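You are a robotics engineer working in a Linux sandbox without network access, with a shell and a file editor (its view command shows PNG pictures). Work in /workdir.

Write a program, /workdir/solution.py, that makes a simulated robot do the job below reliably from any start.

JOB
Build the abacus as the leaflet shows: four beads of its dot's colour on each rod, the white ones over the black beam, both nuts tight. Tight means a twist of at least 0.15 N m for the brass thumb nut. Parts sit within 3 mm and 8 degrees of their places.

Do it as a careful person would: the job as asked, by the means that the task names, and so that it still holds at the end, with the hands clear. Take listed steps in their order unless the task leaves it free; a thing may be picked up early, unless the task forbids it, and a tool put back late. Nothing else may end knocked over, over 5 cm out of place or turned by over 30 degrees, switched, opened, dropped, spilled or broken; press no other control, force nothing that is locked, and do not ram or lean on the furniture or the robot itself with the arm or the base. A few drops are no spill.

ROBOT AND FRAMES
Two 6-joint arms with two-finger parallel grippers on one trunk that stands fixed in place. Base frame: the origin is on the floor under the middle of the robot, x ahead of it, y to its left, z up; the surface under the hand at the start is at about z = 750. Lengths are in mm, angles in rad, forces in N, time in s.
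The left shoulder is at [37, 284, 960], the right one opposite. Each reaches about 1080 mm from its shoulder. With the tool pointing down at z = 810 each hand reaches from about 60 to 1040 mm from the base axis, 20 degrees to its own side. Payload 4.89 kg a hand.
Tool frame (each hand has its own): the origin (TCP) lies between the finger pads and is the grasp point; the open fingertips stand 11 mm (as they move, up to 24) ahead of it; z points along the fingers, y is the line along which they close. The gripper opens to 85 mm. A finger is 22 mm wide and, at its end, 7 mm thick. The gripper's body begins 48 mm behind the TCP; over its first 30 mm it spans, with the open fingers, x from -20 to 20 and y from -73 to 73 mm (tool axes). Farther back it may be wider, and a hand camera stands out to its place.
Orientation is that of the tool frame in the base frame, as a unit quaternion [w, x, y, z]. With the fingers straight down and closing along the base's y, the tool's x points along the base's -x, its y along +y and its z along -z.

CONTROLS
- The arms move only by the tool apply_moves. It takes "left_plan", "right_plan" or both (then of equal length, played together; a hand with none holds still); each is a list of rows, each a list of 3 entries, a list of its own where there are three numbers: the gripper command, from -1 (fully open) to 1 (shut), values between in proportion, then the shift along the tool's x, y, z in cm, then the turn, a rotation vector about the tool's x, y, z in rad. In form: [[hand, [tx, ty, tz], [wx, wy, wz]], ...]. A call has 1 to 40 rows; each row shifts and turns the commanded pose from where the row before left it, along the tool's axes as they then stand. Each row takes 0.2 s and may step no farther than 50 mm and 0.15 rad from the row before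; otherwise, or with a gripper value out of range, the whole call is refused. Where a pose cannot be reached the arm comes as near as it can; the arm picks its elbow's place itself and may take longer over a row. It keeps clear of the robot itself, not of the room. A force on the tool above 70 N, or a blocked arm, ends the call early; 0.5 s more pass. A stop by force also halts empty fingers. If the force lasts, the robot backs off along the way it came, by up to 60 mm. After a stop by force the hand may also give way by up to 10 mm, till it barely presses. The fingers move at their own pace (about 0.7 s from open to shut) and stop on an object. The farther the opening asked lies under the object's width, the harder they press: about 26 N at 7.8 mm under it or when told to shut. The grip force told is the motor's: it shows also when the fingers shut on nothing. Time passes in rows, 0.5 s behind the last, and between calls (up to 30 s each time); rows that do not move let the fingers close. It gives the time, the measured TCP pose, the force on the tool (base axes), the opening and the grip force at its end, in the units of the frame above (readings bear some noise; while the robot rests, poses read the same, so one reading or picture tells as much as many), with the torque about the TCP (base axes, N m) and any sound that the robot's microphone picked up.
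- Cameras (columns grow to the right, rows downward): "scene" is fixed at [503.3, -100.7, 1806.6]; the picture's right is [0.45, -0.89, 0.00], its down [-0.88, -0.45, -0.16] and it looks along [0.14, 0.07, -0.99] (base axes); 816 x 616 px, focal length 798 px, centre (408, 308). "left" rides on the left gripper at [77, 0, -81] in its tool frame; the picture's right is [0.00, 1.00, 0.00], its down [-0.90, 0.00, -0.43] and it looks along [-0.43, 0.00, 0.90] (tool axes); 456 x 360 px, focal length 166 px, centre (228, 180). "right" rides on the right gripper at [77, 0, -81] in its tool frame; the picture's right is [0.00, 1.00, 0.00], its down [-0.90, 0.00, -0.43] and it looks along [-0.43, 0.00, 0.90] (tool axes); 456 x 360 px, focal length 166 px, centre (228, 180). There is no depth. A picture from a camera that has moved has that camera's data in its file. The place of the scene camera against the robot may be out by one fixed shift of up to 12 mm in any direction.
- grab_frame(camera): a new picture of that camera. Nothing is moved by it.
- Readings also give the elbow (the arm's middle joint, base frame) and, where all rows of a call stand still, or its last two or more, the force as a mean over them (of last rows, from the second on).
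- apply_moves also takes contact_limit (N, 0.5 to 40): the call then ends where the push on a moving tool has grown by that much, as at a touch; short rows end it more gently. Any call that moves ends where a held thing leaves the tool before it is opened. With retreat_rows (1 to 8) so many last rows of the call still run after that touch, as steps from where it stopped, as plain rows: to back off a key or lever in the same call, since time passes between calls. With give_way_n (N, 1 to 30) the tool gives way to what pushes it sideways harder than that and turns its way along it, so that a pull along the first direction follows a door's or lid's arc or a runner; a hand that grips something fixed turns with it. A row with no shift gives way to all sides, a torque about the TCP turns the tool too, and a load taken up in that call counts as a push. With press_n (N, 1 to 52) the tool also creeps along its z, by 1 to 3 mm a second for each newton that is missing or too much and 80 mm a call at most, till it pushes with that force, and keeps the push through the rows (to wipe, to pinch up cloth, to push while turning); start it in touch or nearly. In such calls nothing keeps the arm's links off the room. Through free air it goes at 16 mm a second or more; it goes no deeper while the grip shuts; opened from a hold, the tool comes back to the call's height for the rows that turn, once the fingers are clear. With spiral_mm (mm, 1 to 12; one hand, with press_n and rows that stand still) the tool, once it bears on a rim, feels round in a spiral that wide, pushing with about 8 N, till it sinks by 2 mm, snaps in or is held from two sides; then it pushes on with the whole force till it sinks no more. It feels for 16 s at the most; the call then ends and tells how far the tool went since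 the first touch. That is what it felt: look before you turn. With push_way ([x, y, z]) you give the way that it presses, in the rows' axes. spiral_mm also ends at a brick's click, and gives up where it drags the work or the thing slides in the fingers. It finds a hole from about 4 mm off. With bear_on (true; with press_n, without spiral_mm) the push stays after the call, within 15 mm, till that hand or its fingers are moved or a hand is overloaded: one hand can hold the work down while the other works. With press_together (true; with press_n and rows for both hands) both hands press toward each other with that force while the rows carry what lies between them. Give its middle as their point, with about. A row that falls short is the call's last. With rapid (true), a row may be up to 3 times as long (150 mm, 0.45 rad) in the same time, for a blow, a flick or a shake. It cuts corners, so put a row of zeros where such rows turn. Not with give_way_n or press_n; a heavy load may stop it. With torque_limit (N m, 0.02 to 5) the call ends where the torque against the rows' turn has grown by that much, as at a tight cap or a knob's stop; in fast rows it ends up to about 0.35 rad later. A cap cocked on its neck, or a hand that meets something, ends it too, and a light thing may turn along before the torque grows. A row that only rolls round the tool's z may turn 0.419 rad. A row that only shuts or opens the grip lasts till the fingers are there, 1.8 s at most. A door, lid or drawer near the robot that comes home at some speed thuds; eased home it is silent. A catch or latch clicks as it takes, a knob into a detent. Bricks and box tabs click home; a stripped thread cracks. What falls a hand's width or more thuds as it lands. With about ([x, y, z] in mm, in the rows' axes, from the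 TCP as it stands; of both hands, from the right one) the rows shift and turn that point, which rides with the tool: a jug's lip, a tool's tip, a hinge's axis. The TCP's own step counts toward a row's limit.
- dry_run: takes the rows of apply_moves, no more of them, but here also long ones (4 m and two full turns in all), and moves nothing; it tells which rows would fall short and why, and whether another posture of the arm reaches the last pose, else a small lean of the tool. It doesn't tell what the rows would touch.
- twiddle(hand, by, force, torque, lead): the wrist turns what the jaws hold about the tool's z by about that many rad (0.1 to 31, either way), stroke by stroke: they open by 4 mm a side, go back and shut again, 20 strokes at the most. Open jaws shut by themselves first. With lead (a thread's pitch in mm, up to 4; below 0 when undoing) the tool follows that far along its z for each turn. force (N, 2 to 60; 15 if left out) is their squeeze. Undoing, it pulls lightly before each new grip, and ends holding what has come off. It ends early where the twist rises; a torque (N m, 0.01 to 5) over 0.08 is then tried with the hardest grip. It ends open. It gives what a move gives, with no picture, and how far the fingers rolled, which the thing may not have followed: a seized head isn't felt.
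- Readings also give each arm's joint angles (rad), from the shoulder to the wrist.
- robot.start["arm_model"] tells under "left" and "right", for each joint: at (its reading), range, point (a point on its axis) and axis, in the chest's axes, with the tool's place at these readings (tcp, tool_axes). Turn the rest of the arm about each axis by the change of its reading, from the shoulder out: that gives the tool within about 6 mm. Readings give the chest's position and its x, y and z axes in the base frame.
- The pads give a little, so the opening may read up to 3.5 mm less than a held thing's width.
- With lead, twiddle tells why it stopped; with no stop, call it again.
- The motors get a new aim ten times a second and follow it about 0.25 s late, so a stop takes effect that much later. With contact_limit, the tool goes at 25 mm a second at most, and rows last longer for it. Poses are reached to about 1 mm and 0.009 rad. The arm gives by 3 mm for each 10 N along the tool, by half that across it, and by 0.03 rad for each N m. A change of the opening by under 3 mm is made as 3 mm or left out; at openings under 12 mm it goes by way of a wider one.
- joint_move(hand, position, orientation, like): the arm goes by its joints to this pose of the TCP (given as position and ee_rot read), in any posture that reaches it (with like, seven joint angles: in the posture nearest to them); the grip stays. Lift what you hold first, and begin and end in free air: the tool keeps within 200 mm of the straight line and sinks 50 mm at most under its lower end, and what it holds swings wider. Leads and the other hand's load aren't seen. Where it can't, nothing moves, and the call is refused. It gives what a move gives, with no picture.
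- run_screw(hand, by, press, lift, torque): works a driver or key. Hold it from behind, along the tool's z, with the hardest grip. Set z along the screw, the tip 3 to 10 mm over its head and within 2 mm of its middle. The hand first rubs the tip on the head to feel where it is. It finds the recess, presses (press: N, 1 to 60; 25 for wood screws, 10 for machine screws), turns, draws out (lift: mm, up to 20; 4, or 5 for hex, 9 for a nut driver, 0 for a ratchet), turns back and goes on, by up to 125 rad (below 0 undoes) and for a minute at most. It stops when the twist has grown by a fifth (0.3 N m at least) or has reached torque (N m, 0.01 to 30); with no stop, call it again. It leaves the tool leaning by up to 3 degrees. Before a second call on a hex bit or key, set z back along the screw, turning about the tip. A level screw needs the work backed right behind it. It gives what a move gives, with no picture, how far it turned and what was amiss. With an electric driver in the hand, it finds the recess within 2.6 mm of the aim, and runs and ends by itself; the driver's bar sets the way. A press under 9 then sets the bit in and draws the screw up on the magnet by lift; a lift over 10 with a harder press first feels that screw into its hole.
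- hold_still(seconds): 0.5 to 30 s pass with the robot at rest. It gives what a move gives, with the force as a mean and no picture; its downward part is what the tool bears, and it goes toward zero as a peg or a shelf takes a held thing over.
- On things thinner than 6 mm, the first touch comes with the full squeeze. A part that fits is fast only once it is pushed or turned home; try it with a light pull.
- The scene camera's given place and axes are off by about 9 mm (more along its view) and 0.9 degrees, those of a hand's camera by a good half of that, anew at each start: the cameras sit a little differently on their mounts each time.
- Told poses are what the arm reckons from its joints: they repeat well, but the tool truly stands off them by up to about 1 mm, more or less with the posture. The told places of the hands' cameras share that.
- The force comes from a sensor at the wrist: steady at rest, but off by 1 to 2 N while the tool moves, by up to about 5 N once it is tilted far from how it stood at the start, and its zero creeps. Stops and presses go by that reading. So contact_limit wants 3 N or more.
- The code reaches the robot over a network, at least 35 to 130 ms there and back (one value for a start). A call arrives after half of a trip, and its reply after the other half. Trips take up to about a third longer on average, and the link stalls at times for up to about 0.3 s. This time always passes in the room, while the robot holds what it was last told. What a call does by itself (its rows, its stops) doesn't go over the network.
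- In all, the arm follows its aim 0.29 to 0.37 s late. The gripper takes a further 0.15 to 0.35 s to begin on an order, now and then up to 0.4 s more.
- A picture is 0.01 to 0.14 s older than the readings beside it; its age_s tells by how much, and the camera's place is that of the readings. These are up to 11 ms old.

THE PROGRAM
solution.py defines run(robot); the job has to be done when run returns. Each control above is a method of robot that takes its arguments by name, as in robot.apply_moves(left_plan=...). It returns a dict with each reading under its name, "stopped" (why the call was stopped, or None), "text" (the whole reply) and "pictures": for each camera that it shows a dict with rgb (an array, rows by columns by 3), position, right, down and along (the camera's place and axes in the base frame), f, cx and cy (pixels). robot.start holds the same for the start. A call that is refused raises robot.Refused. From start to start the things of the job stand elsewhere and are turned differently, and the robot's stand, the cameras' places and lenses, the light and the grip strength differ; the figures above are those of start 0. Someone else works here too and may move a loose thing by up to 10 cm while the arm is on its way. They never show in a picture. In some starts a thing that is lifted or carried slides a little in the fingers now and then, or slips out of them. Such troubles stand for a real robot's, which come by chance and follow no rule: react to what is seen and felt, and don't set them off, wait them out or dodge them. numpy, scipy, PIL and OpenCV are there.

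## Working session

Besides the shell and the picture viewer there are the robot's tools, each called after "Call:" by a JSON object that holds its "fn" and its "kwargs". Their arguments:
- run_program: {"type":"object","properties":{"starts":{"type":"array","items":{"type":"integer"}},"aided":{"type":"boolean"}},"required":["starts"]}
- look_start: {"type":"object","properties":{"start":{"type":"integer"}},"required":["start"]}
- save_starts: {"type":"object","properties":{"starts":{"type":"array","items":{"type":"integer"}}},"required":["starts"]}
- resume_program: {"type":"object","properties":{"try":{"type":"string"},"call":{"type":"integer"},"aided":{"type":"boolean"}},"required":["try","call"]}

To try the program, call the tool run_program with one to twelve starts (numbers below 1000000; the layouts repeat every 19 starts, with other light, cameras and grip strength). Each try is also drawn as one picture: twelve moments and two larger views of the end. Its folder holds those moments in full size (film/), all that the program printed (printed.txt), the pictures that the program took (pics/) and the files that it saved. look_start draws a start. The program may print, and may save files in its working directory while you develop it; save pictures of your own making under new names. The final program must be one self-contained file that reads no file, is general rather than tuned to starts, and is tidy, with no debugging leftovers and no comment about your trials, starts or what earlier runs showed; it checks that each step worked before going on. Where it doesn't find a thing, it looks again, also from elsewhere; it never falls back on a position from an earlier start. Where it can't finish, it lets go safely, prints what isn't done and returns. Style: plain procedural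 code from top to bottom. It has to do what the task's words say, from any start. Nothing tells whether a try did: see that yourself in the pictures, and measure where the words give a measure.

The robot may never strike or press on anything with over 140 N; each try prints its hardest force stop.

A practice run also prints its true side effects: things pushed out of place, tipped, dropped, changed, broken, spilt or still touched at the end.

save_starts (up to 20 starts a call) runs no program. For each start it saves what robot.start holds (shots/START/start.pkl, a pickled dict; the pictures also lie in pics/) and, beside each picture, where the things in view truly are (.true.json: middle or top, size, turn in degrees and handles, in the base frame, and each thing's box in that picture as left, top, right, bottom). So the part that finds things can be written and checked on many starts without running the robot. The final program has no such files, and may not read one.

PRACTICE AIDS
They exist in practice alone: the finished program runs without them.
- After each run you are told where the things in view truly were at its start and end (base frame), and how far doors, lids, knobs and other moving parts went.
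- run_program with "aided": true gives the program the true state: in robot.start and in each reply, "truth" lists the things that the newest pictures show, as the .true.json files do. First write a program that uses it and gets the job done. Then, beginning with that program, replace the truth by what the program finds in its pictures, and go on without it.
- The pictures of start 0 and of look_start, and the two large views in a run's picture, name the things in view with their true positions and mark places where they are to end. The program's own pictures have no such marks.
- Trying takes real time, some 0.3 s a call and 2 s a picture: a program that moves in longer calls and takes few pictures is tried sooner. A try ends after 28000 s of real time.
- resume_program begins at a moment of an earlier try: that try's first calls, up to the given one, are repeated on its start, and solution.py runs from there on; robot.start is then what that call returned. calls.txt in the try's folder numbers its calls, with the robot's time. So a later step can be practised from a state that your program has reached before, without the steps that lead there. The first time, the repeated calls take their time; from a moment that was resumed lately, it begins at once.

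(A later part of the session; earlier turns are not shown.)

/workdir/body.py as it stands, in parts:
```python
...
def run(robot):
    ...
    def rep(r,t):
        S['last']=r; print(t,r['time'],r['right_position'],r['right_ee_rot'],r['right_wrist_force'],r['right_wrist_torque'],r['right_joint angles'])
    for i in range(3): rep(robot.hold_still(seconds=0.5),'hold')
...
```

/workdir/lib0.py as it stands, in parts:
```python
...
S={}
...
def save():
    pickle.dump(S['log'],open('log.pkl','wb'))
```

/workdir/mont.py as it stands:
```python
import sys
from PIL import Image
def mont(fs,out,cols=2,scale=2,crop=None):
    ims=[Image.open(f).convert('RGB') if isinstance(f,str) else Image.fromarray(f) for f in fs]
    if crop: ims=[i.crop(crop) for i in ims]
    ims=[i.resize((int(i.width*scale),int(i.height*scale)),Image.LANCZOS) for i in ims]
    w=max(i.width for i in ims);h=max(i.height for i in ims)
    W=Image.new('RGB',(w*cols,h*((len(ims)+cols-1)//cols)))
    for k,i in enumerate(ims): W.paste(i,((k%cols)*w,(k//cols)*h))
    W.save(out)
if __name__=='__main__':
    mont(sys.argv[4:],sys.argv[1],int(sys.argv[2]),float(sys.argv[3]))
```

View /workdir/tmp/a.png

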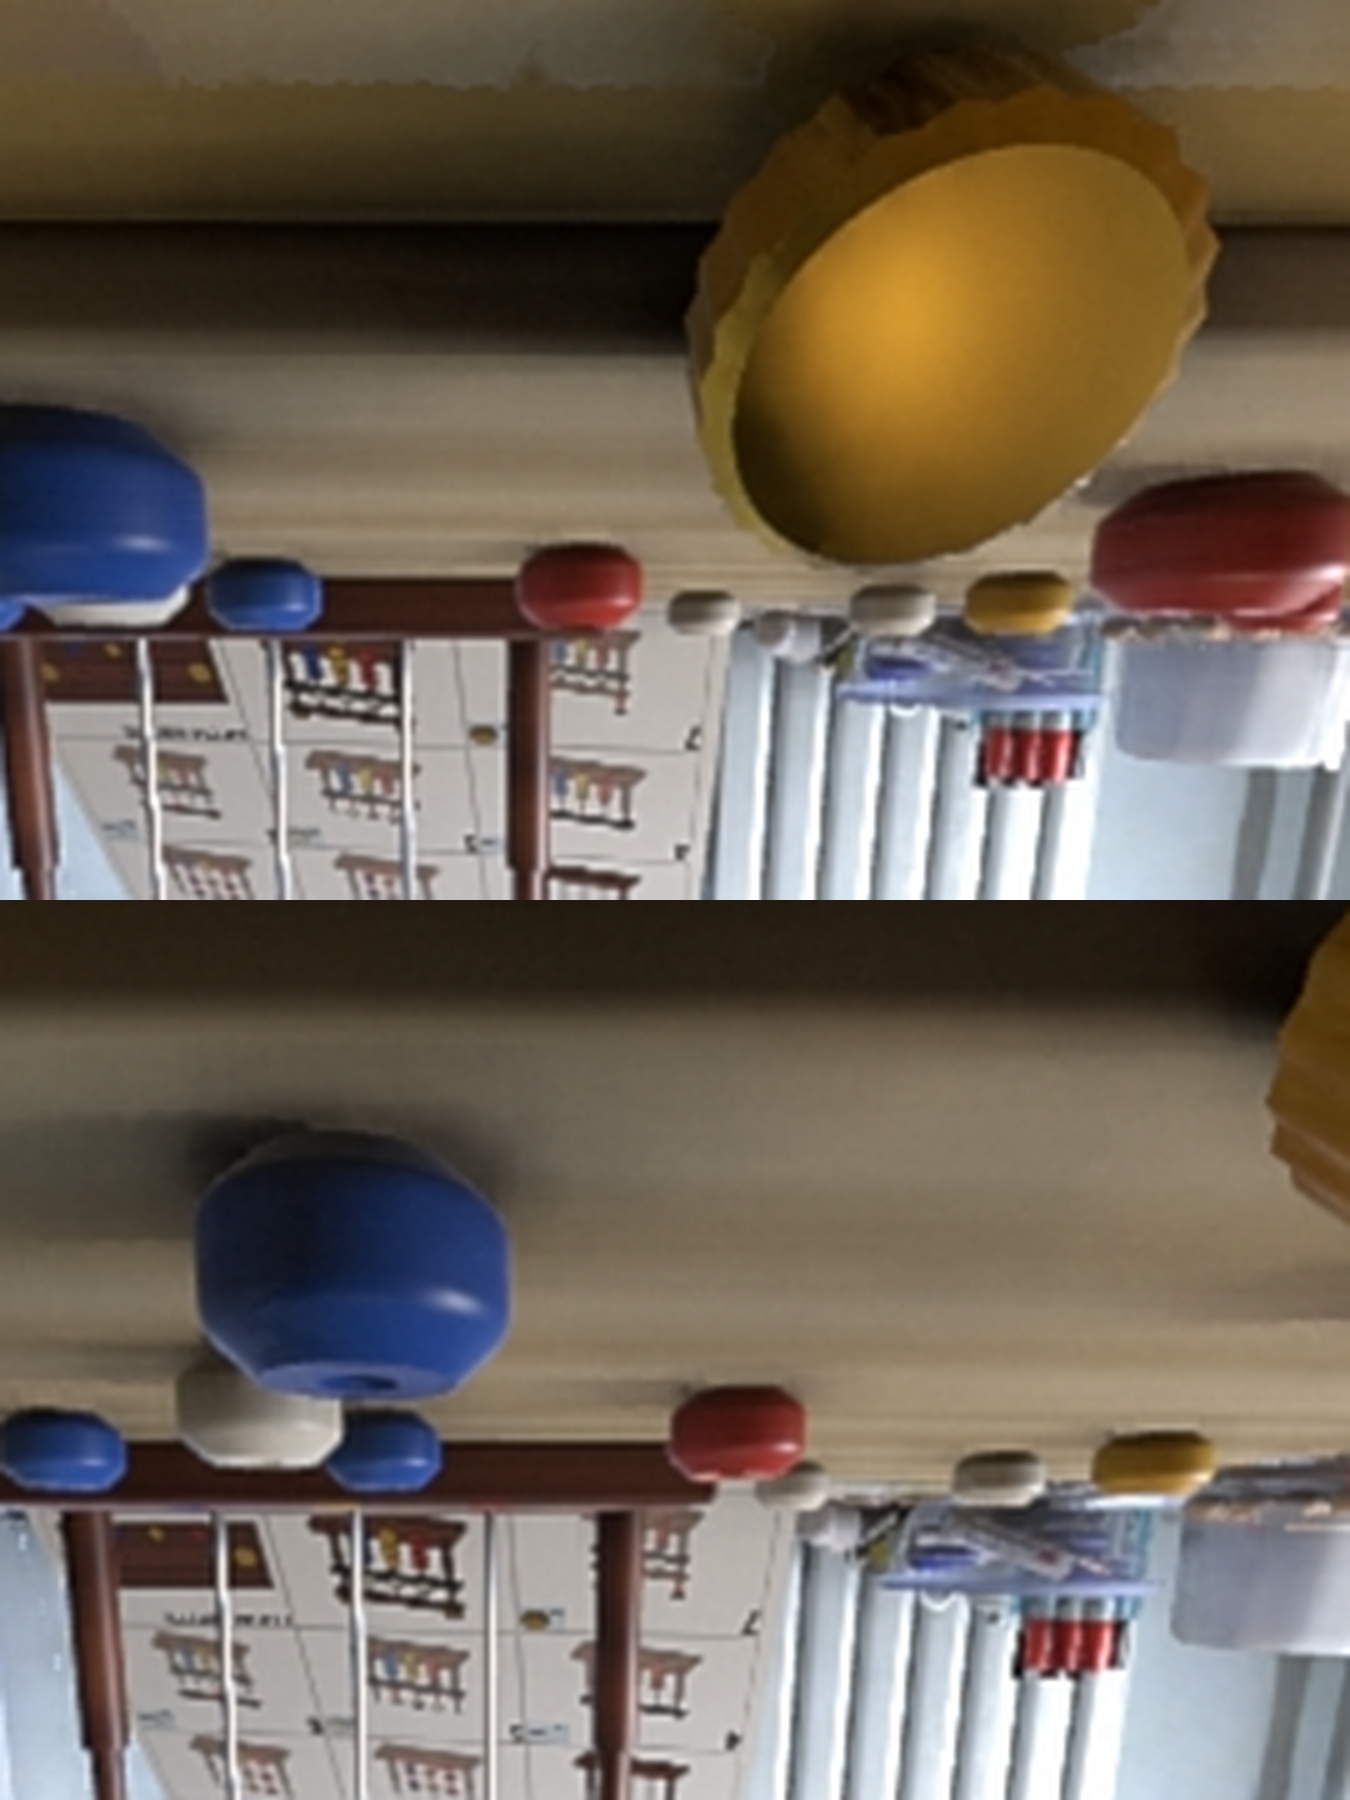

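View /workdir/tmp/b.png

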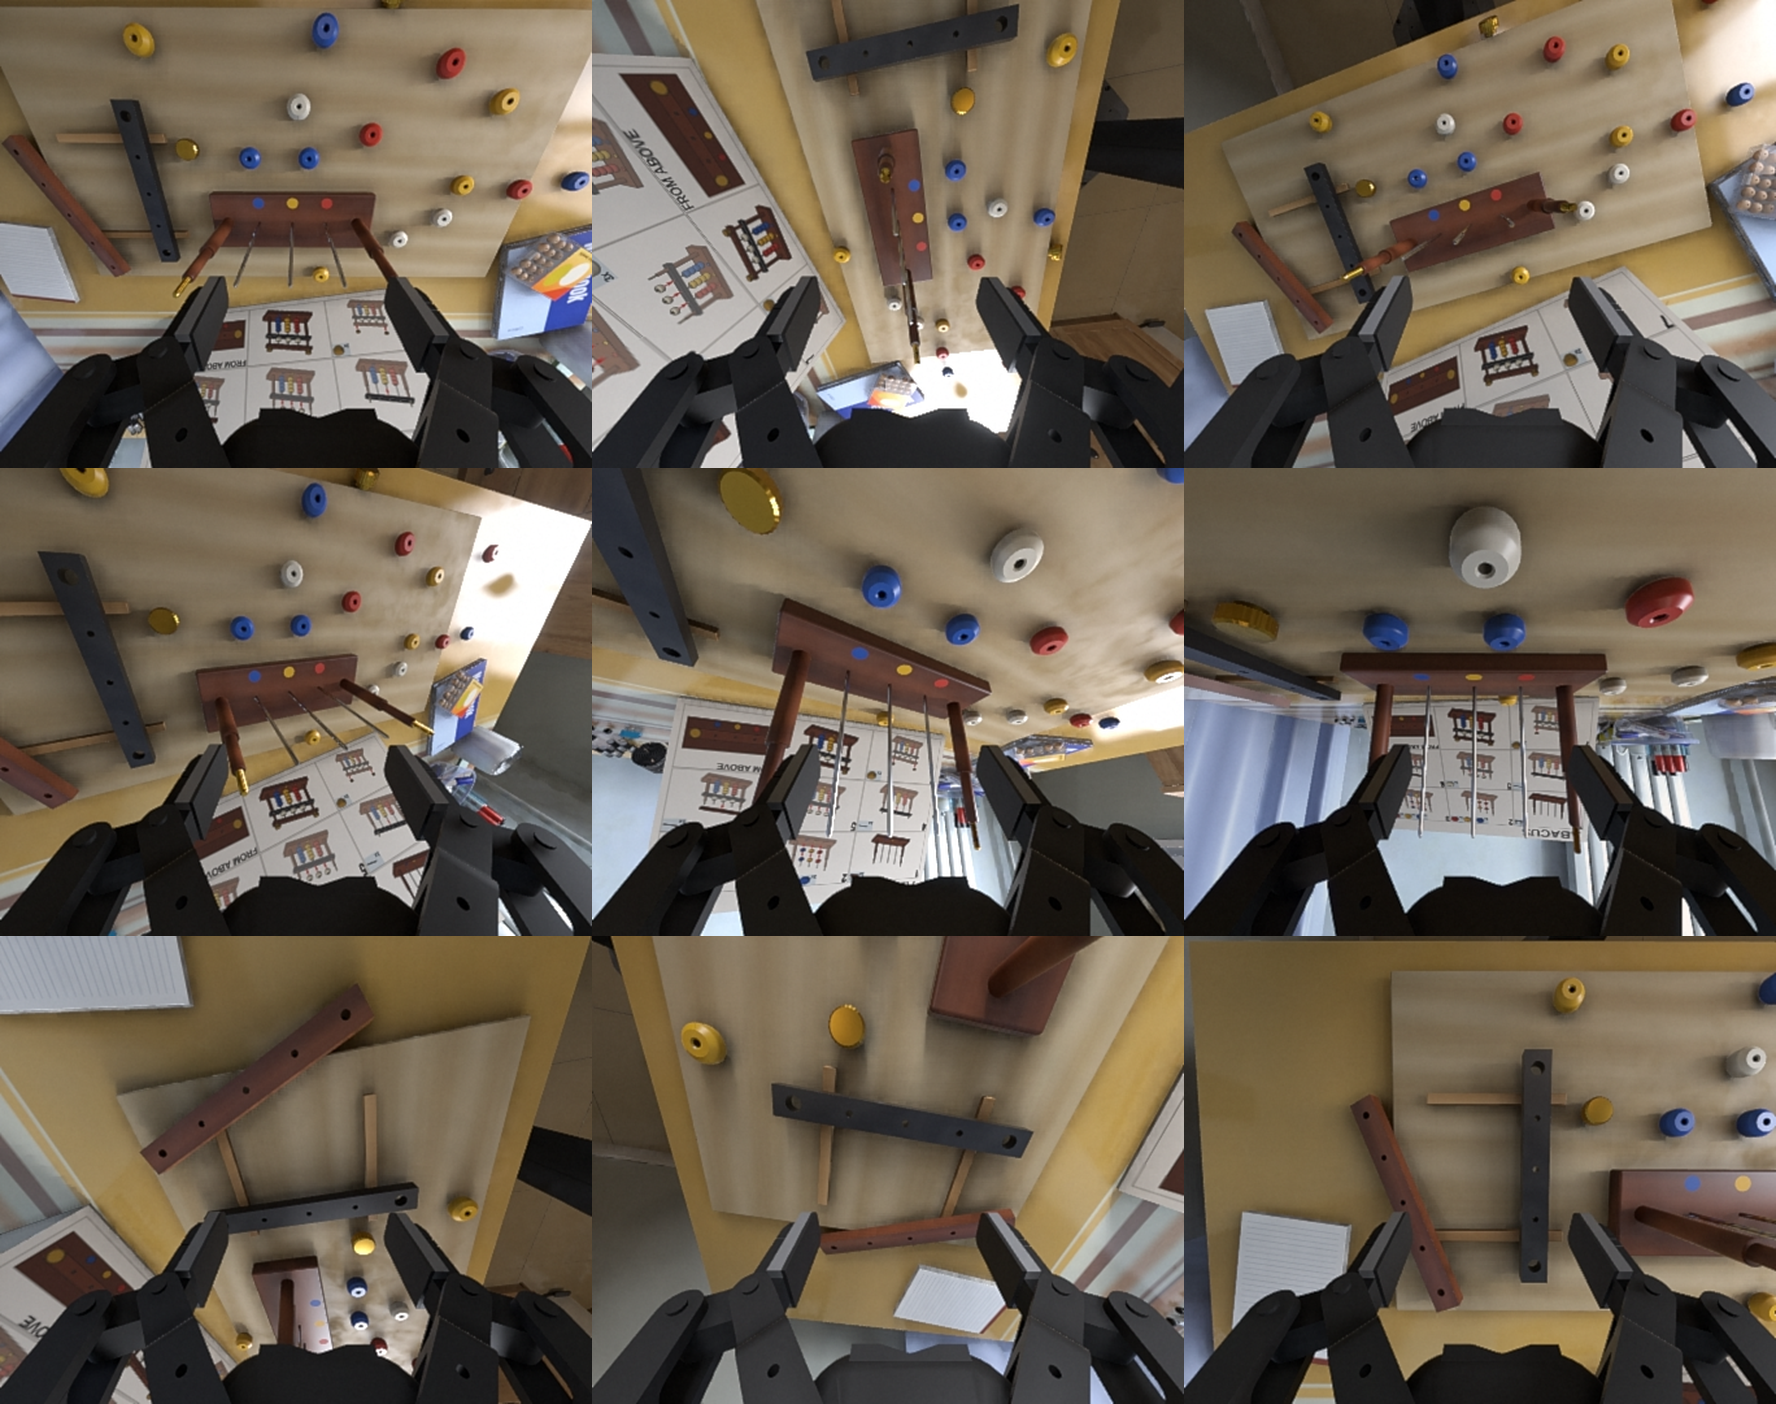

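```bash
cd /workdir; python3 - <<'EOF'
import pickle,cv2,numpy as np
L=pickle.load(open('runs/003_start0/log.pkl','rb'))
L2=pickle.load(open('runs/002_start0/log.pkl','rb'))
a=L[0]['rgb'][110:240,120:310]
b=L2[4]['rgb'][0:130,90:280]
c=L[15]['rgb'][40:170,60:250]
d=L2[7]['rgb'][160:290,130:320]
W=np.vstack([np.hstack([a,b]),np.hstack([c,d])])
cv2.imwrite('tmp/a.png',cv2.resize(W[...,::-1],None,fx=4,fy=4,interpolation=cv2.INTER_NEAREST))
EOF
```

```text
(no output)
```

View /workdir/tmp/a.png

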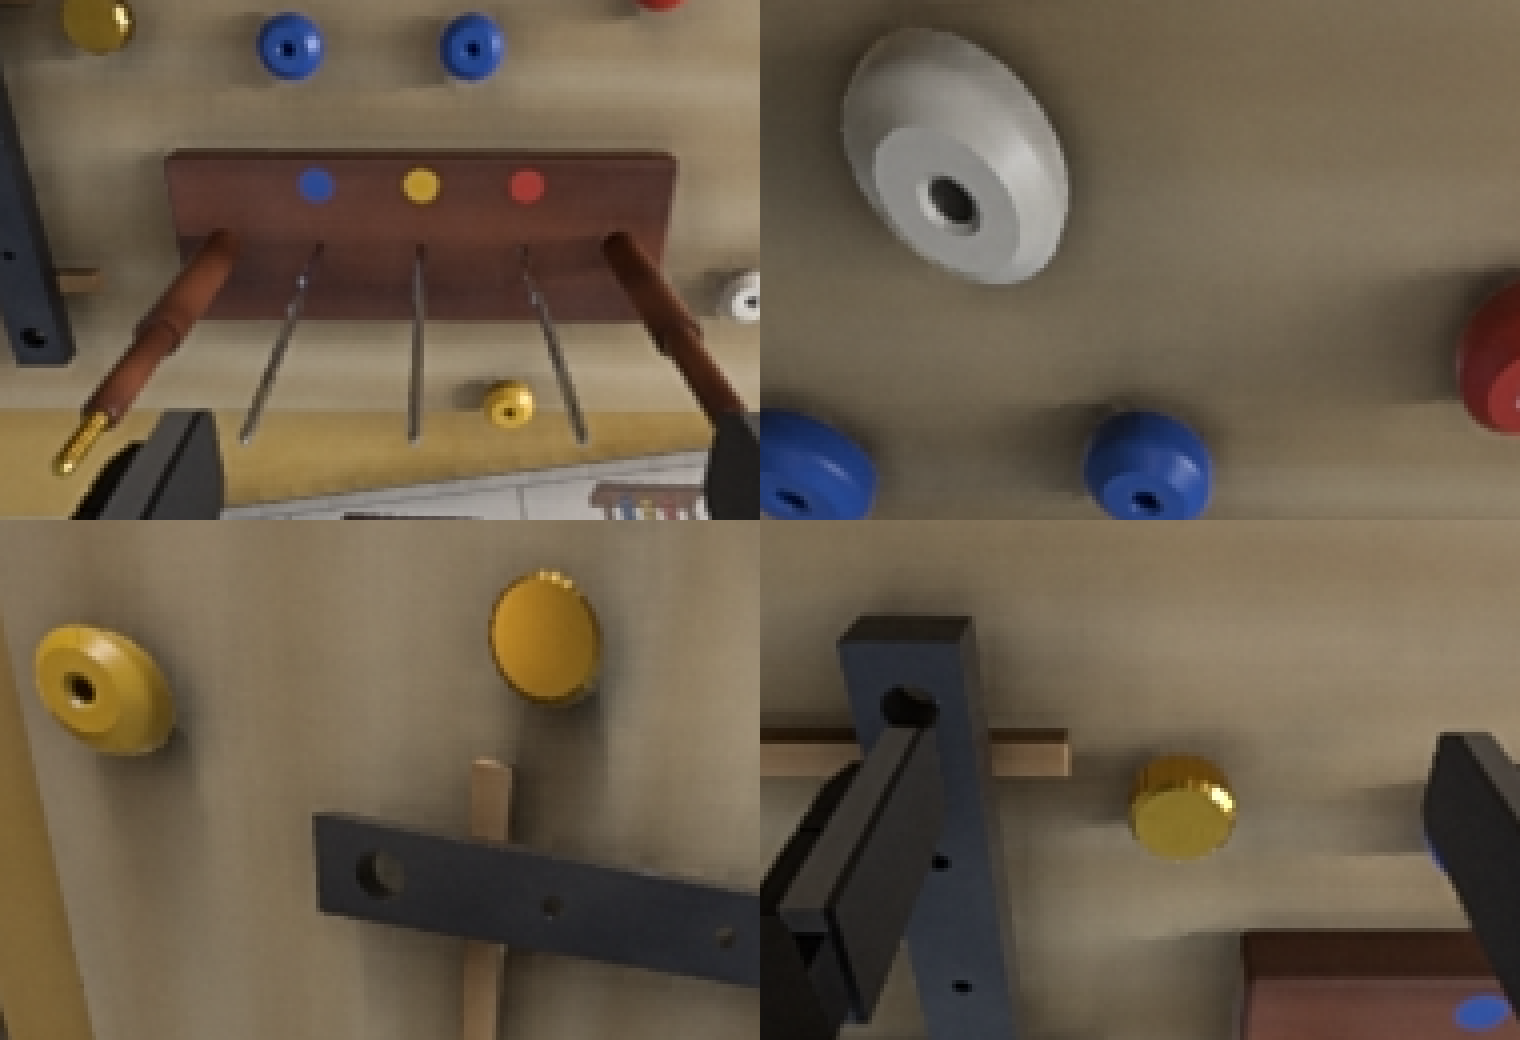

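```bash
cd /workdir; cat > vis0.py <<'EOF'
import numpy as np, cv2
from scipy.spatial.transform import Rotation as Rot
from scipy.optimize import least_squares
def rv(v): return cv2.Rodrigues(np.asarray(v,float))[0]
def view(d,cal=np.zeros(6)):
    R=np.array([d['right'],d['down'],d['along']],float).T
    U,_,V=np.linalg.svd(R);R=U@V
    v=dict(p0=np.array(d['position'],float),R0=R,f=d['f'],c=np.array([d['cx'],d['cy']])-0.5,img=d['rgb'].astype(np.float32))
    return mount(v,cal)
def mount(v,cal):
    v=dict(v); v['p']=v['p0']+v['R0']@cal[:3]; v['R']=v['R0']@rv(cal[3:6]); return v
def proj(v,X):
    q=(np.asarray(X,float)-v['p'])@v['R']
    return q[...,:2]/np.maximum(q[...,2:],1)*v['f']+v['c']
def ray(v,u):
    u=np.asarray(u,float); d=np.concatenate([(u-v['c'])/v['f'],np.ones(u.shape[:-1]+(1,))],-1)@v['R'].T
    return d/np.linalg.norm(d,axis=-1,keepdims=True)
def onz(v,u,z):
    d=ray(v,u); return v['p']+d*((z-v['p'][2])/d[...,2:])
def circle(r,z,x=0,y=0,n=48):
    a=np.arange(n)*2*np.pi/n
    return np.stack([x+r*np.cos(a),y+r*np.sin(a),np.full(n,z,float)],1)
def lathe(prof,x=0,y=0,n=48): return np.vstack([circle(r,z,x,y,n) for r,z in prof])
def loop(v,p,R,pts,hull=True,gap=1.5):
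    u=proj(v,pts@R.T+p)
    idx=cv2.convexHull(u.astype(np.float32),returnPoints=False)[:,0] if hull else np.arange(len(pts))
    a,b=idx,np.roll(idx,-1)
    e=u[b]-u[a];l=np.linalg.norm(e,axis=1);cs=np.concatenate([[0],np.cumsum(l)])
    n=int(np.clip(cs[-1]/gap,12,400)); s=(np.arange(n)+.5)*cs[-1]/n
    k=np.searchsorted(cs,s)-1; t=((s-cs[k])/l[k])
    z=((pts@R.T+p-v['p'])@v['R'])[:,2]
    t=t/z[b[k]]/((1-t)/z[a[k]]+t/z[b[k]])
    nr=np.stack([e[k,1],-e[k,0]],1)/l[k,None]
    if np.sum(nr*(u[a[k]]-u[idx].mean(0)))<0: nr=-nr
    return a[k],b[k],t[:,None],nr
def sample(img,u):
    return cv2.remap(img,u[...,0].astype(np.float32),u[...,1].astype(np.float32),cv2.INTER_CUBIC,borderMode=cv2.BORDER_REPLICATE)
def edges(v,u,n,r):
    t=np.arange(-r-1,r+1.01,.25)
    c=sample(v['img'],u[:,None]+n[:,None]*t[None,:,None])
    g=np.linalg.norm(c[:,6:]-c[:,:-6],axis=2); tt=t[3:-3]
    k=np.argmax(g*np.exp(-.5*(tt/r)**2),1)
    i=np.arange(len(u))
    for _ in range(3):
        k=np.clip(k,1,len(tt)-2); k=k+np.argmax(np.stack([g[i,k-1],g[i,k],g[i,k+1]]),0)-1
    ok=(k>0)&(k<len(tt)-1); k=np.clip(k,1,len(tt)-2)
    a,b,cc=g[i,k-1],g[i,k],g[i,k+1]
    d=tt[k]+.25*np.clip(.5*(a-cc)/np.minimum(a-2*b+cc,-1e-6),-1,1)
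    h,w=v['img'].shape[:2]
    ok&=(u[:,0]>2)&(u[:,0]<w-3)&(u[:,1]>2)&(u[:,1]<h-3)
    if 'mask' in v:
        ok&=v['mask'][np.clip(u[:,1].round().astype(int),0,h-1),np.clip(u[:,0].round().astype(int),0,w-1)]==0
    return d,ok*np.clip((b-6)/25,0,1)
EOF
cat > meas1.py <<'EOF'
import pickle,json
from vis0 import *
L=pickle.load(open('runs/003_start0/log.pkl','rb'))
L2=pickle.load(open('runs/002_start0/log.pkl','rb'))[1:]
L=L+L2
T=[t for t in json.load(open('shots/0/pics/000_scene.true.json'))['things'] if 'bead' in t['name']]
V=[view(d) for d in L]
# gripper mask: always dark
mx=np.max([v['img'].max(2) for v in V],0); md=np.median([v['img'].max(2) for v in V],0)
sd=np.percentile([v['img'].max(2) for v in V],30,axis=0)
m=((md<70)).astype(np.uint8); m[:205]=0
m=cv2.morphologyEx(m,cv2.MORPH_CLOSE,np.ones((7,7)));m=cv2.dilate(m,np.ones((9,9)))
np.save('tmp/mask.npy',m)
for v in V: v['mask']=m
# coarse: red/blue blobs
obs=[]
for vi,v in enumerate(V):
    im=v['img']; s=im.sum(2)+1
    for nm,mk in (('red',im[...,0]/s>.58),('blue',im[...,2]/s>.5)):
        n,lab,st,ce=cv2.connectedComponentsWithStats(cv2.morphologyEx(mk.astype(np.uint8),cv2.MORPH_CLOSE,np.ones((5,5))))
        for ti,t in enumerate(T):
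            if nm not in t['name']: continue
            u=proj(v,t['centre']); dist=np.linalg.norm(t['centre']-v['p'])
            if dist<120 or not(20<u[0]<436 and 20<u[1]<200): continue
            dd=np.linalg.norm(ce-u,axis=1)+1e3*(st[:,4]<40)+1e3*(st[:,4]>1500); k=dd.argmin()
            if dd[k]<12: obs.append((vi,ti,ce[k]))
def res(c): return np.concatenate([proj(mount(V[a],c),T[b]['centre'])-u for a,b,u in obs])
c=least_squares(res,np.zeros(6),loss='soft_l1',f_scale=.5).x; print(len(obs),c,np.median(abs(res(c))))
P=np.array([t['centre'] for t in T]); sh=np.array([13,9.5,4.0,8])
def shape(sh): return lathe([(sh[1],-sh[3]),(sh[0],-sh[2]),(sh[0],sh[2]),(sh[1],sh[3])])
x=np.concatenate([c,sh,P.ravel()])
for r in (2.5,1.5,1.2,1.):
    c,sh,P=x[:6],x[6:10],x[10:].reshape(-1,3); ob=[]; S=shape(sh)
    for vi,v in enumerate(V):
        v=mount(v,c)
        for ti in range(len(T)):
            q=(P[ti]-v['p'])@v['R']; u=proj(v,P[ti])
            if q[2]<30 or np.linalg.norm(q)>330 or not(10<u[0]<446 and 10<u[1]<300) or m[int(u[1]),int(u[0])]: continue
            a,b,t,n=loop(v,P[ti],np.eye(3),S); u=proj(v,P[ti]+S[a]*(1-t)+S[b]*t)
            d,w=edges(v,u,n,r); ob.append((vi,ti,a,b,t,n,u+n*d[:,None],w))
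    def res(x,split=False):
        c,sh,P=x[:6],x[6:10],x[10:].reshape(-1,3); S=shape(sh); W=[mount(v,c) for v in V]
        o=[w*np.sum((proj(W[vi],P[ti]+S[a]*(1-t)+S[b]*t)-u)*n,1) for vi,ti,a,b,t,n,u,w in ob]
        return o if split else np.concatenate(o)
    x=least_squares(res,x,loss='cauchy',f_scale=.3,x_scale='jac',max_nfev=12).x
    print(np.round(x[:3],2),np.round(np.degrees(x[3:6]),3),np.round(x[6:10],2),np.median(abs(res(x))))
print(np.round(x[10:].reshape(-1,3)-[t['centre'] for t in T],2))
np.save('tmp/cal0.npy',x[:6])
# per-view pose residual
c,sh,P=x[:6],x[6:10],x[10:].reshape(-1,3); S=shape(sh); DV=[]
for k,v in enumerate(V):
    o=[q for q in ob if q[0]==k]
    def r2(dp):
        w_=mount(v,c); w_['p']=w_['p']+dp
        return np.concatenate([w*np.sum((proj(w_,P[ti]+S[a]*(1-t)+S[b]*t)-u)*n,1) for vi,ti,a,b,t,n,u,w in o])
    if len(o)>2: print(k,len(o),np.round(least_squares(r2,np.zeros(3),loss='cauchy',f_scale=.3).x,2))
EOF
time python3 meas1.py
```

```text
92 [-5.40177467e+00 -2.01456368e+00  4.56011451e-01 -1.02253302e-02
  1.60468325e-03  1.47025283e-03] 0.5075148275541537
[-5.37 -1.94  0.93] [-0.576 -0.031 -0.102] [12.7   8.85  3.74  7.82] 0.2758519445640496
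[-6.45 -0.75  1.4 ] [-0.398  0.06  -0.184] [12.7   8.49  3.73  7.93] 0.20845403048703698
[-6.22 -0.77  1.33] [-0.394  0.045 -0.19 ] [12.7   8.39  3.74  7.98] 0.19049495190400523
[-6.22 -0.77  1.33] [-0.396  0.046 -0.189] [12.7   8.35  3.75  8.  ] 0.18608390394874696
[[ 2.47231852e+07  8.73933686e+06 -1.18452629e+06]
 [ 6.20000000e-01 -1.22000000e+00  1.09000000e+00]
 [ 7.44230329e+06  4.59667814e+06  5.71891600e+04]
 [ 6.60000000e-01 -1.52000000e+00  1.06000000e+00]
 [ 5.00000000e-01 -1.14000000e+00  1.38000000e+00]
 [ 6.00000000e-01 -1.53000000e+00  1.10000000e+00]
 [-4.97393704e+06  7.33757510e+05 -3.12618291e+06]
 [ 4.70000000e-01 -1.31000000e+00  1.31000000e+00]
 [ 6.10000000e-01 -1.45000000e+00  1.10000000e+00]
 [ 4.80000000e-01 -1.51000000e+00  1.16000000e+00]
 [ 6.20000000e-01 -1.66000000e+00  1.28000000e+00]
 [ 5.50000000e-01 -1.65000000e+00  8.90000000e-01]
 [ 4.70000000e-01 -1.49000000e+00  1.24000000e+00]
 [ 5.80000000e-01 -1.17000000e+00  1.42000000e+00]
 [ 5.70000000e-01 -1.09000000e+00  1.26000000e+00]]
0 5 [0.08 0.14 0.38]
1 4 [-0.04 -0.21  0.03]
3 8 [0.01 0.16 0.03]
4 7 [-0.13  0.02 -0.01]
5 5 [ 0.05  0.23 -0.  ]
6 6 [-0.03 -0.25  0.31]
7 5 [ 0.27 -0.26  0.5 ]
8 9 [ 0.06 -0.03  0.15]
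9 5 [-0.19  0.33  0.07]
10 7 [-0.06 -0.23  0.01]
11 8 [ 0.08 -0.01 -0.09]
12 6 [ 0.07 -0.05  0.28]
13 3 [0.09 0.12 0.14]
16 4 [0.17 0.02 0.12]
18 10 [-0.07 -0.23 -0.03]
19 10 [ 0.05  0.05 -0.1 ]
20 9 [0.13 0.17 0.1 ]
22 10 [-0.19 -0.   -0.16]
23 9 [-0.04  0.04 -0.04]
24 8 [-0.    0.05  0.07]
25 8 [ 0.04 -0.    0.03]
27 3 [-0.12  0.01 -0.18]
28 4 [-0.27 -0.08  0.22]
real	0m8.703s
user	0m12.616s
sys	0m0.199s
```

```bash
cd /workdir; cat > meas2.py <<'EOF'
import pickle,json
from vis0 import *
L=pickle.load(open('runs/003_start0/log.pkl','rb'))+pickle.load(open('runs/002_start0/log.pkl','rb'))[1:]
cal=np.load('tmp/cal0.npy'); V=[view(d,cal) for d in L]; m=np.load('tmp/mask.npy')
for v in V: v['mask']=m
def tri(obs):
    A=np.zeros((3,3));b=np.zeros(3)
    for k,u in obs:
        d=ray(V[k],u);M=np.eye(3)-np.outer(d,d);A+=M;b+=M@V[k]['p']
    return np.linalg.solve(A,b)
def h(u): return (np.array(u)+.5)/2-.5
if __name__=='__main__':
  # V[22]=008, V[23]=010, V[24]=014, V[25]=016
  for nm,a,b,c,d in [('blue dot',(1243-912,323),(309,295),(278,1044-720),(1278-912,1044-720)),('yel dot',(1299-912,323),(375,295),(357,1044-720),(1358-912,1044-720)),('red dot',(1355-912,323),(441,295),(438,1044-720),(1437-912,1044-720)),
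     ('rod R tip',(1349-912,472),(427,469),(435,1316-720),(1449-912,1316-720)),('rod B tip',(1160-912,473),(175,470),None,(1264-912,1316-720)),
     ('rod R foot',(1356-912,354),(441,334),(440,1066-720),(1430-912,1066-720)),
     ('stud tip',(1442-912,494),(557,497),(527,1348-720),(1544-912,1345-720)),('stud foot',(1435-912,455),(542,447),(524,1297-720),(1538-912,1294-720)),
     ('shoulder',(1423-912,405),(523,385),(516,1197-720),None),('stud2 tip',(1047-912,491),(15,494),None,None),
     ('corner',(1436-912,310),(534,280),(557,1028-720),(1559-912,1028-720)),('corner2',(1163-912,310),(214,280),(151,1028-720),(1157-912,1028-720)),('corner3',(1431-912,393),(527,379),None,None)]:
    print(nm,np.round(tri([(k,h(u)) for k,u in zip((22,23,24,25),(a,b,c,d)) if u]),1))
EOF
python3 meas2.py
```

```text
blue dot [ 733.2 -116.8  778.4]
yel dot [733.  -71.9 778.5]
red dot [732.9 -26.9 778.3]
rod R tip [760.4 -26.6 911.5]
rod B tip [ 760.8 -116.   911.9]
rod R foot [760.7 -26.5 778.5]
stud tip [760.9  16.3 923.6]
stud foot [757.5  16.2 902.9]
shoulder [757.3  16.6 858.1]
stud2 tip [ 760.1 -159.2  923.4]
corner [723.1  37.7 773.8]
corner2 [ 724.1 -181.3  773.9]
corner3 [795.1  37.9 783.7]
```

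```bash
cd /workdir; cat > meas3.py <<'EOF'
from meas2 import *
def box(a,b,z0,z1,x=0,y=0): return np.array([[x+i*a,y+j*b,k] for k in (z0,z1) for i,j in((1,1),(-1,1),(-1,-1),(1,-1))],float)
def fitshape(parts,x,names,views,rs=(3,2,1.5,1,1),tilt=False):
    def place(x): return x[:3],rv([0,0,x[3]])@(rv([x[4],x[5],0]) if tilt else np.eye(3))
    for r in rs:
        p,R=place(x); ps=parts(x); ob=[]
        for vi in views:
            v=V[vi]
            for pi,(S,hull,keep) in enumerate(ps):
                if (((S@R.T+p-v['p'])@v['R'])[:,2]<20).any(): continue
                a,b,t,n=loop(v,p,R,S,hull); X=S[a]*(1-t)+S[b]*t; u=proj(v,X@R.T+p)
                d,w=edges(v,u,n,r)
                if keep is not None: w=w*keep(X,S[a],S[b])
                ob.append((vi,pi,a,b,t,n,u+n*d[:,None],w))
        x0=x.copy()
        def res(x):
            p,R=place(x); ps=parts(x)
            return np.concatenate([w*np.sum((proj(V[vi],(ps[pi][0][a]*(1-t)+ps[pi][0][b]*t)@R.T+p)-u)*n,1) for vi,pi,a,b,t,n,u,w in ob]+[(x-x0)*.05])
        x=least_squares(res,x,loss='cauchy',f_scale=.3,x_scale='jac',max_nfev=10).x
    print(dict(zip(names,np.round(x,3).tolist())),np.median(abs(res(x))))
    return x,place(x)
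def overlay(parts,x,pl,views,out,crop,k=4):
    ims=[]
    for vi in views:
        v=V[vi]; im=cv2.resize(v['img'].astype(np.uint8),None,fx=k,fy=k,interpolation=cv2.INTER_CUBIC)
        for S,hull,keep in parts(x):
            a,b,t,n=loop(v,*pl,S,hull); u=proj(v,(S[a]*(1-t)+S[b]*t)@pl[1].T+pl[0])
            for q in u:
                if abs(q).max()<1000: cv2.circle(im,tuple(np.round((q+.5)*k-.5).astype(int)),1,(0,255,0),-1)
        c=np.clip(proj(v,pl[0]+[0,0,crop[2]]),crop[:2],(456-crop[0],360-crop[1])).astype(int)
        ims.append(im[(c[1]-crop[1])*k:(c[1]+crop[1])*k,(c[0]-crop[0])*k:(c[0]+crop[0])*k])
    cv2.imwrite(out,np.vstack([np.hstack(ims[i:i+2]) for i in range(0,len(ims),2)])[...,::-1])
if __name__=='__main__':
  names='x y z yaw dotx pitch dotr hw hl th post r1 h1 r2 h2 r3 h3 rr hr bx'.split()
  x=np.array([760.7,-71.7,778.4,0,-28,45,7,38,110,18,88,8,80,5.5,124,3,145,2,133.5,0.])
  def parts(x):
    _,_,_,_,dx,pi,dr,hw,hl,th,po,r1,h1,r2,h2,r3,h3,rr,hr,bx=x
    o=[(circle(dr,0,dx,k*pi),True,None) for k in(-1,0,1)]
    o.append((box(hw,hl,-th,-.5,bx),True,None))
    for s in(-1,1):
        o.append((lathe([(r1,0),(r1,h1)],0,s*po),True,lambda X,a,b:(X[:,2]>5)))
        o.append((lathe([(r2,h1),(r2,h2)],0,s*po),True,lambda X,a,b:(X[:,2]>h1+8)))
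        o.append((lathe([(r3,h2),(r3,h3)],0,s*po),True,lambda X,a,b:(X[:,2]>h2+5)))
    for k in(-1,0,1): o.append((lathe([(rr,0),(rr,hr-2),(rr/2,hr)],0,k*pi),True,lambda X,a,b:(X[:,2]>30)))
    return o
  x,pl=fitshape(parts,x,names,list(range(13))+[18,19,20,22,23,24,25])
  overlay(parts,x,pl,[23,24,9,5],'tmp/a.png',(140,100,70),3)
EOF
time python3 meas3.py
```

```text
{'x': 760.86, 'y': -71.68, 'z': 777.673, 'yaw': -0.0, 'dotx': -27.924, 'pitch': 44.268, 'dotr': 7.231, 'hw': 39.085, 'hl': 108.677, 'th': 16.66, 'post': 88.123, 'r1': 7.639, 'h1': 80.09, 'r2': 5.211, 'h2': 123.701, 'r3': 2.594, 'h3': 144.631, 'rr': 1.188, 'hr': 132.712, 'bx': -0.261} 0.14025957029603334
real	0m9.423s
user	0m14.345s
sys	0m0.176s
```

View /workdir/tmp/a.png

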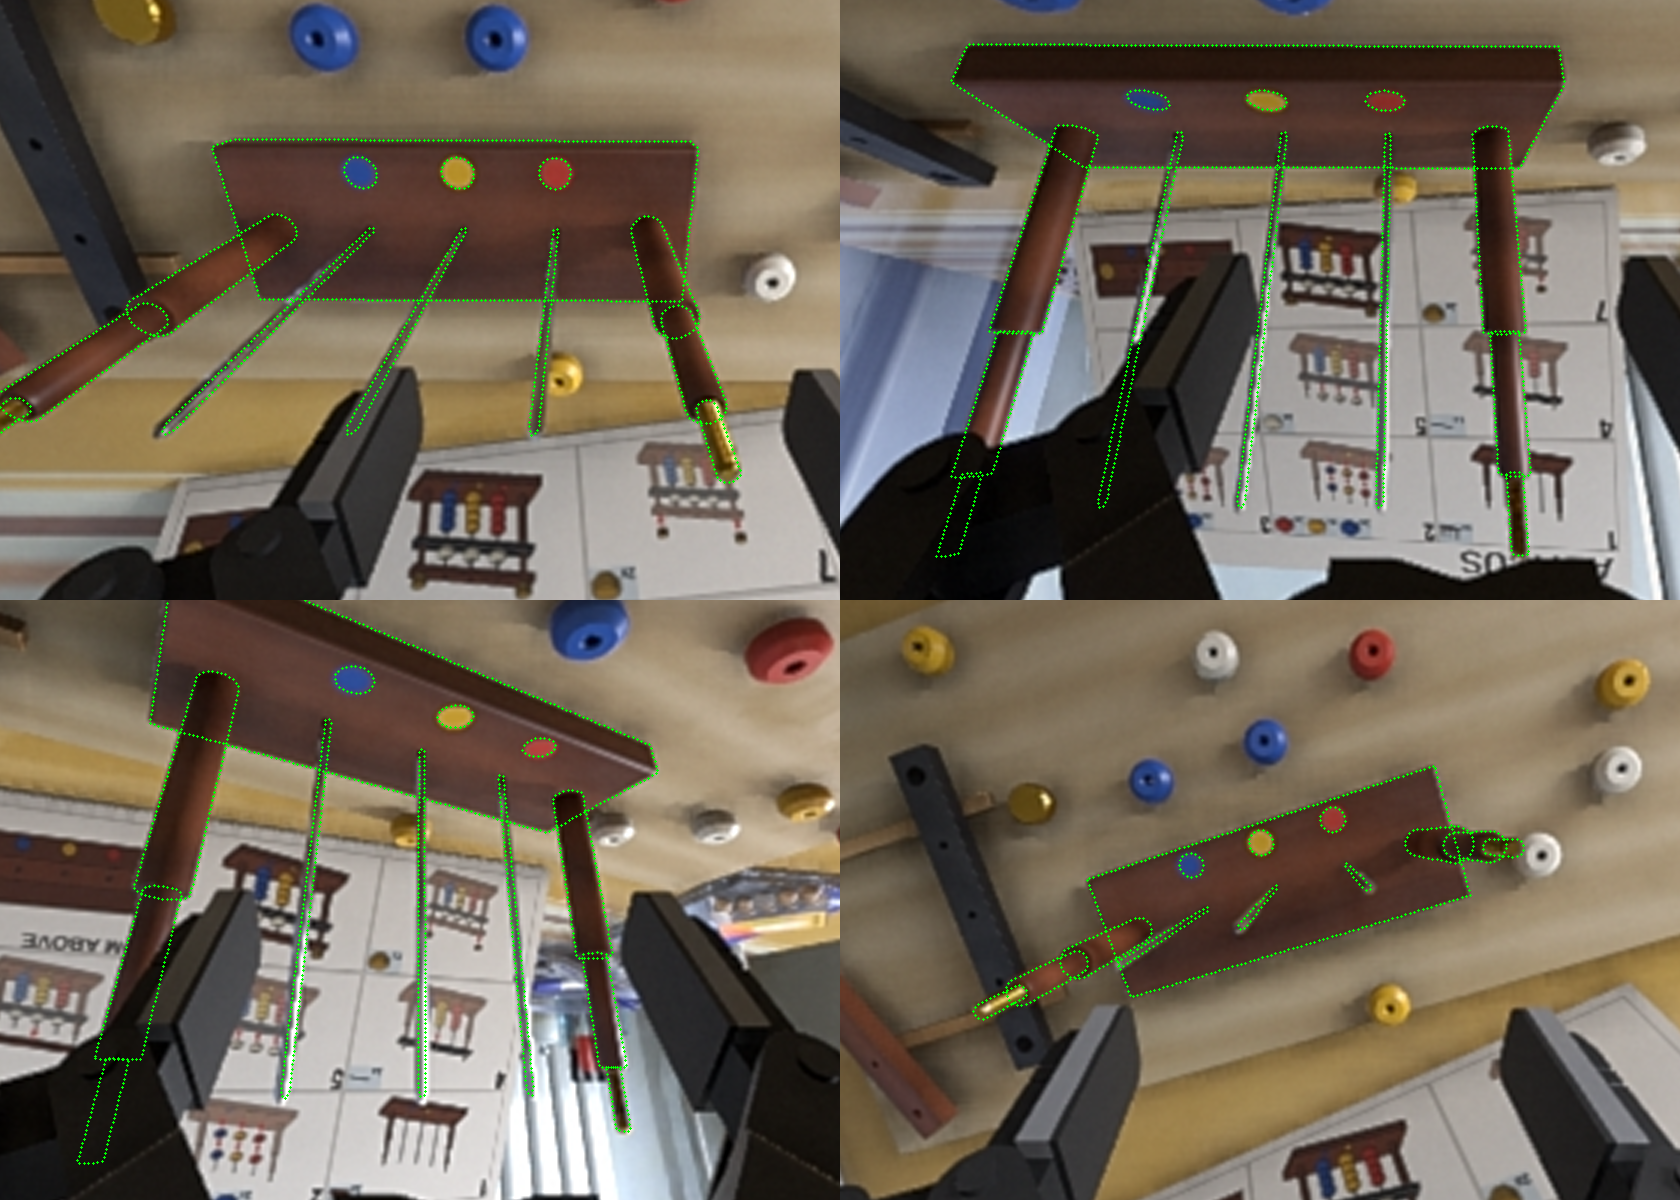

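```bash
cd /workdir; python3 - <<'EOF'
s=open('vis0.py').read()
s=s.replace("""    g=np.linalg.norm(c[:,6:]-c[:,:-6],axis=2); tt=t[3:-3]
    k=np.argmax(g*np.exp(-.5*(tt/r)**2),1)
    i=np.arange(len(u))
""","""    g=np.linalg.norm(c[:,6:]-c[:,:-6],axis=2); tt=t[3:-3]
    k=np.argmax(g*np.exp(-.5*(tt/r)**2),1)
    i=np.arange(len(u)); st=g[i,k]
    c=sample(v['lin'],u[:,None]+n[:,None]*t[None,:,None]); g=np.linalg.norm(c[:,6:]-c[:,:-6],axis=2)
""").replace("np.clip((b-6)/25,0,1)","np.clip((st-6)/25,0,1)").replace("    return mount(v,cal)\n","    v['lin']=255*(v['img']/255)**GAM\n    return mount(v,cal)\n").replace("def rv(v)","import os;GAM=float(os.environ.get('GAM',2.2))\ndef rv(v)")
open('vis0.py','w').write(s)
s=open('meas3.py').read()
s=s.replace("rr hr bx'","rr hr bx rp'").replace("133.5,0.])","133.5,0.,45])").replace("hr,bx=x","hr,bx,rp=x").replace("(rr/2,hr)],0,k*pi)","(rr/2,hr)],0,k*rp)")
open('meas3.py','w').write(s)
EOF
for g in 1.0 2.2; do GAM=$g python3 meas1.py | sed -n '5p;9,12p'; GAM=$g python3 meas3.py; done
cat > meas4.py <<'EOF'
from meas3 import *
def b13(u,col,row): return np.array([(u[0]-col*592)/1.3,(u[1]-row*468)/1.3])-.2
A=tri([(14,b13((160,1154),0,2)),(16,b13((1441,1292),2,2))]);B=tri([(14,b13((345,1014),0,2)),(16,b13((1370,1115),2,2))]);print(A,B,np.linalg.norm(A-B))
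names='x y z yaw tx ty hl hw th big pitch rb rs'.split()
def parts(x):
    hl,hw,th,big,pitch,rb,rs=x[6:]
    return [(box(hl,hw,-th,0),True,None)]+[(circle(r,0,k),True,None) for k,r in((-big,rb),(-pitch,rs),(0,rs),(pitch,rs),(big,rb))]
x,pl=fitshape(parts,np.array([720.6,-256.4,779,0,0,0,104,12,12,88,45,6,2.5]),names,[0,2,7,13,14,15,16,17,26,27],tilt=True)
overlay(parts,x,pl,[15,26],'tmp/a.png',(100,110,0),3)
d=A-B
x,pl=fitshape(parts,np.array([*(A+B)/2,np.arctan2(d[1],d[0]),0,-np.arcsin(d[2]/176),104,12,12,88,45,3.5,2.5]),names,[0,5,13,14,16,17,26],tilt=True)
overlay(parts,x,pl,[14,26],'tmp/b.png',(100,110,0),3)
N=tri([(15,(60+545/4,40+(640-520)/4)),(27,(130+(1182-760)/4,160+(820-520)/4))]);print(N)
names='x y z yaw r h r2 h2 rt ht'.split()
def parts(x):
    r,h,r2,h2,rt,ht=x[4:]
    return [(lathe([(r,-h),(r,-ht),(rt,0)]),True,None)]
x,pl=fitshape(parts,np.array([*N,0,13,10,8,16,12,1]),names,[0,2,7,9,11,13,15,16,17,22,23,25,26,27])
overlay(parts,x,pl,[9,11,25,27],'tmp/c.png',(30,25,0),7)
EOF
python3 meas4.py; python3 mont.py tmp/d.png 2 0.7 tmp/a.png tmp/b.png tmp/c.png
```

```text
[-6.22 -0.76  1.33] [-0.395  0.046 -0.189] [12.7   8.39  3.74  7.98] 0.1895623802781988
 [ 1.98660218e+06 -4.94457802e+06 -1.18720781e+07]
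 [ 6.60000000e-01 -1.52000000e+00  1.06000000e+00]
 [ 5.20000000e-01 -1.13000000e+00  1.38000000e+00]
 [ 6.00000000e-01 -1.53000000e+00  1.10000000e+00]
{'x': 760.835, 'y': -71.63, 'z': 777.706, 'yaw': -0.001, 'dotx': -27.91, 'pitch': 45.092, 'dotr': 7.234, 'hw': 39.08, 'hl': 108.628, 'th': 16.676, 'post': 88.103, 'r1': 7.642, 'h1': 79.992, 'r2': 5.216, 'h2': 123.747, 'r3': 2.62, 'h3': 144.628, 'rr': 1.024, 'hr': 133.556, 'bx': -0.255, 'rp': 44.084} 0.1305385909317536
[-6.23 -0.89  1.42] [-0.429  0.042 -0.18 ] [12.82  8.42  3.72  8.03] 0.1714874378371549
 [ 4.56443730e+06  3.20513456e+06  2.03635003e+06]
 [ 7.80000000e-01 -1.50000000e+00  9.40000000e-01]
 [ 6.20000000e-01 -1.28000000e+00  1.28000000e+00]
 [ 7.00000000e-01 -1.56000000e+00  9.80000000e-01]
{'x': 760.718, 'y': -71.808, 'z': 777.734, 'yaw': -0.0, 'dotx': -27.727, 'pitch': 45.09, 'dotr': 6.909, 'hw': 39.263, 'hl': 108.842, 'th': 16.853, 'post': 88.041, 'r1': 7.813, 'h1': 80.138, 'r2': 5.386, 'h2': 123.648, 'r3': 2.794, 'h3': 144.585, 'rr': 1.915, 'hr': 132.496, 'bx': -0.124, 'rp': 44.979} 0.11683001058968229
[ 831.22659125 -341.60494886  784.6613271 ] [ 669.63922481 -414.60760439  757.51227496] 179.37930689064822
{'x': 720.546, 'y': -256.737, 'z': 779.078, 'yaw': -0.0, 'tx': 0.001, 'ty': 0.0, 'hl': 103.961, 'hw': 11.978, 'th': 11.977, 'big': 88.002, 'pitch': 44.984, 'rb': 6.056, 'rs': 2.727} 0.1112487697829952
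{'x': 751.582, 'y': -377.136, 'z': 775.333, 'yaw': 0.427, 'tx': 0.182, 'ty': -0.083, 'hl': 103.816, 'hw': 12.018, 'th': 11.912, 'big': 87.85, 'pitch': 44.929, 'rb': 3.542, 'rs': 2.709} 0.0789979243537641
[ 667.97239524 -199.52243672  774.0763759 ]
{'x': 667.654, 'y': -199.783, 'z': 775.417, 'yaw': 0.118, 'r': 12.604, 'h': 10.454, 'r2': 8.0, 'h2': 16.0, 'rt': 10.881, 'ht': 1.395} 0.16615041632311325
```

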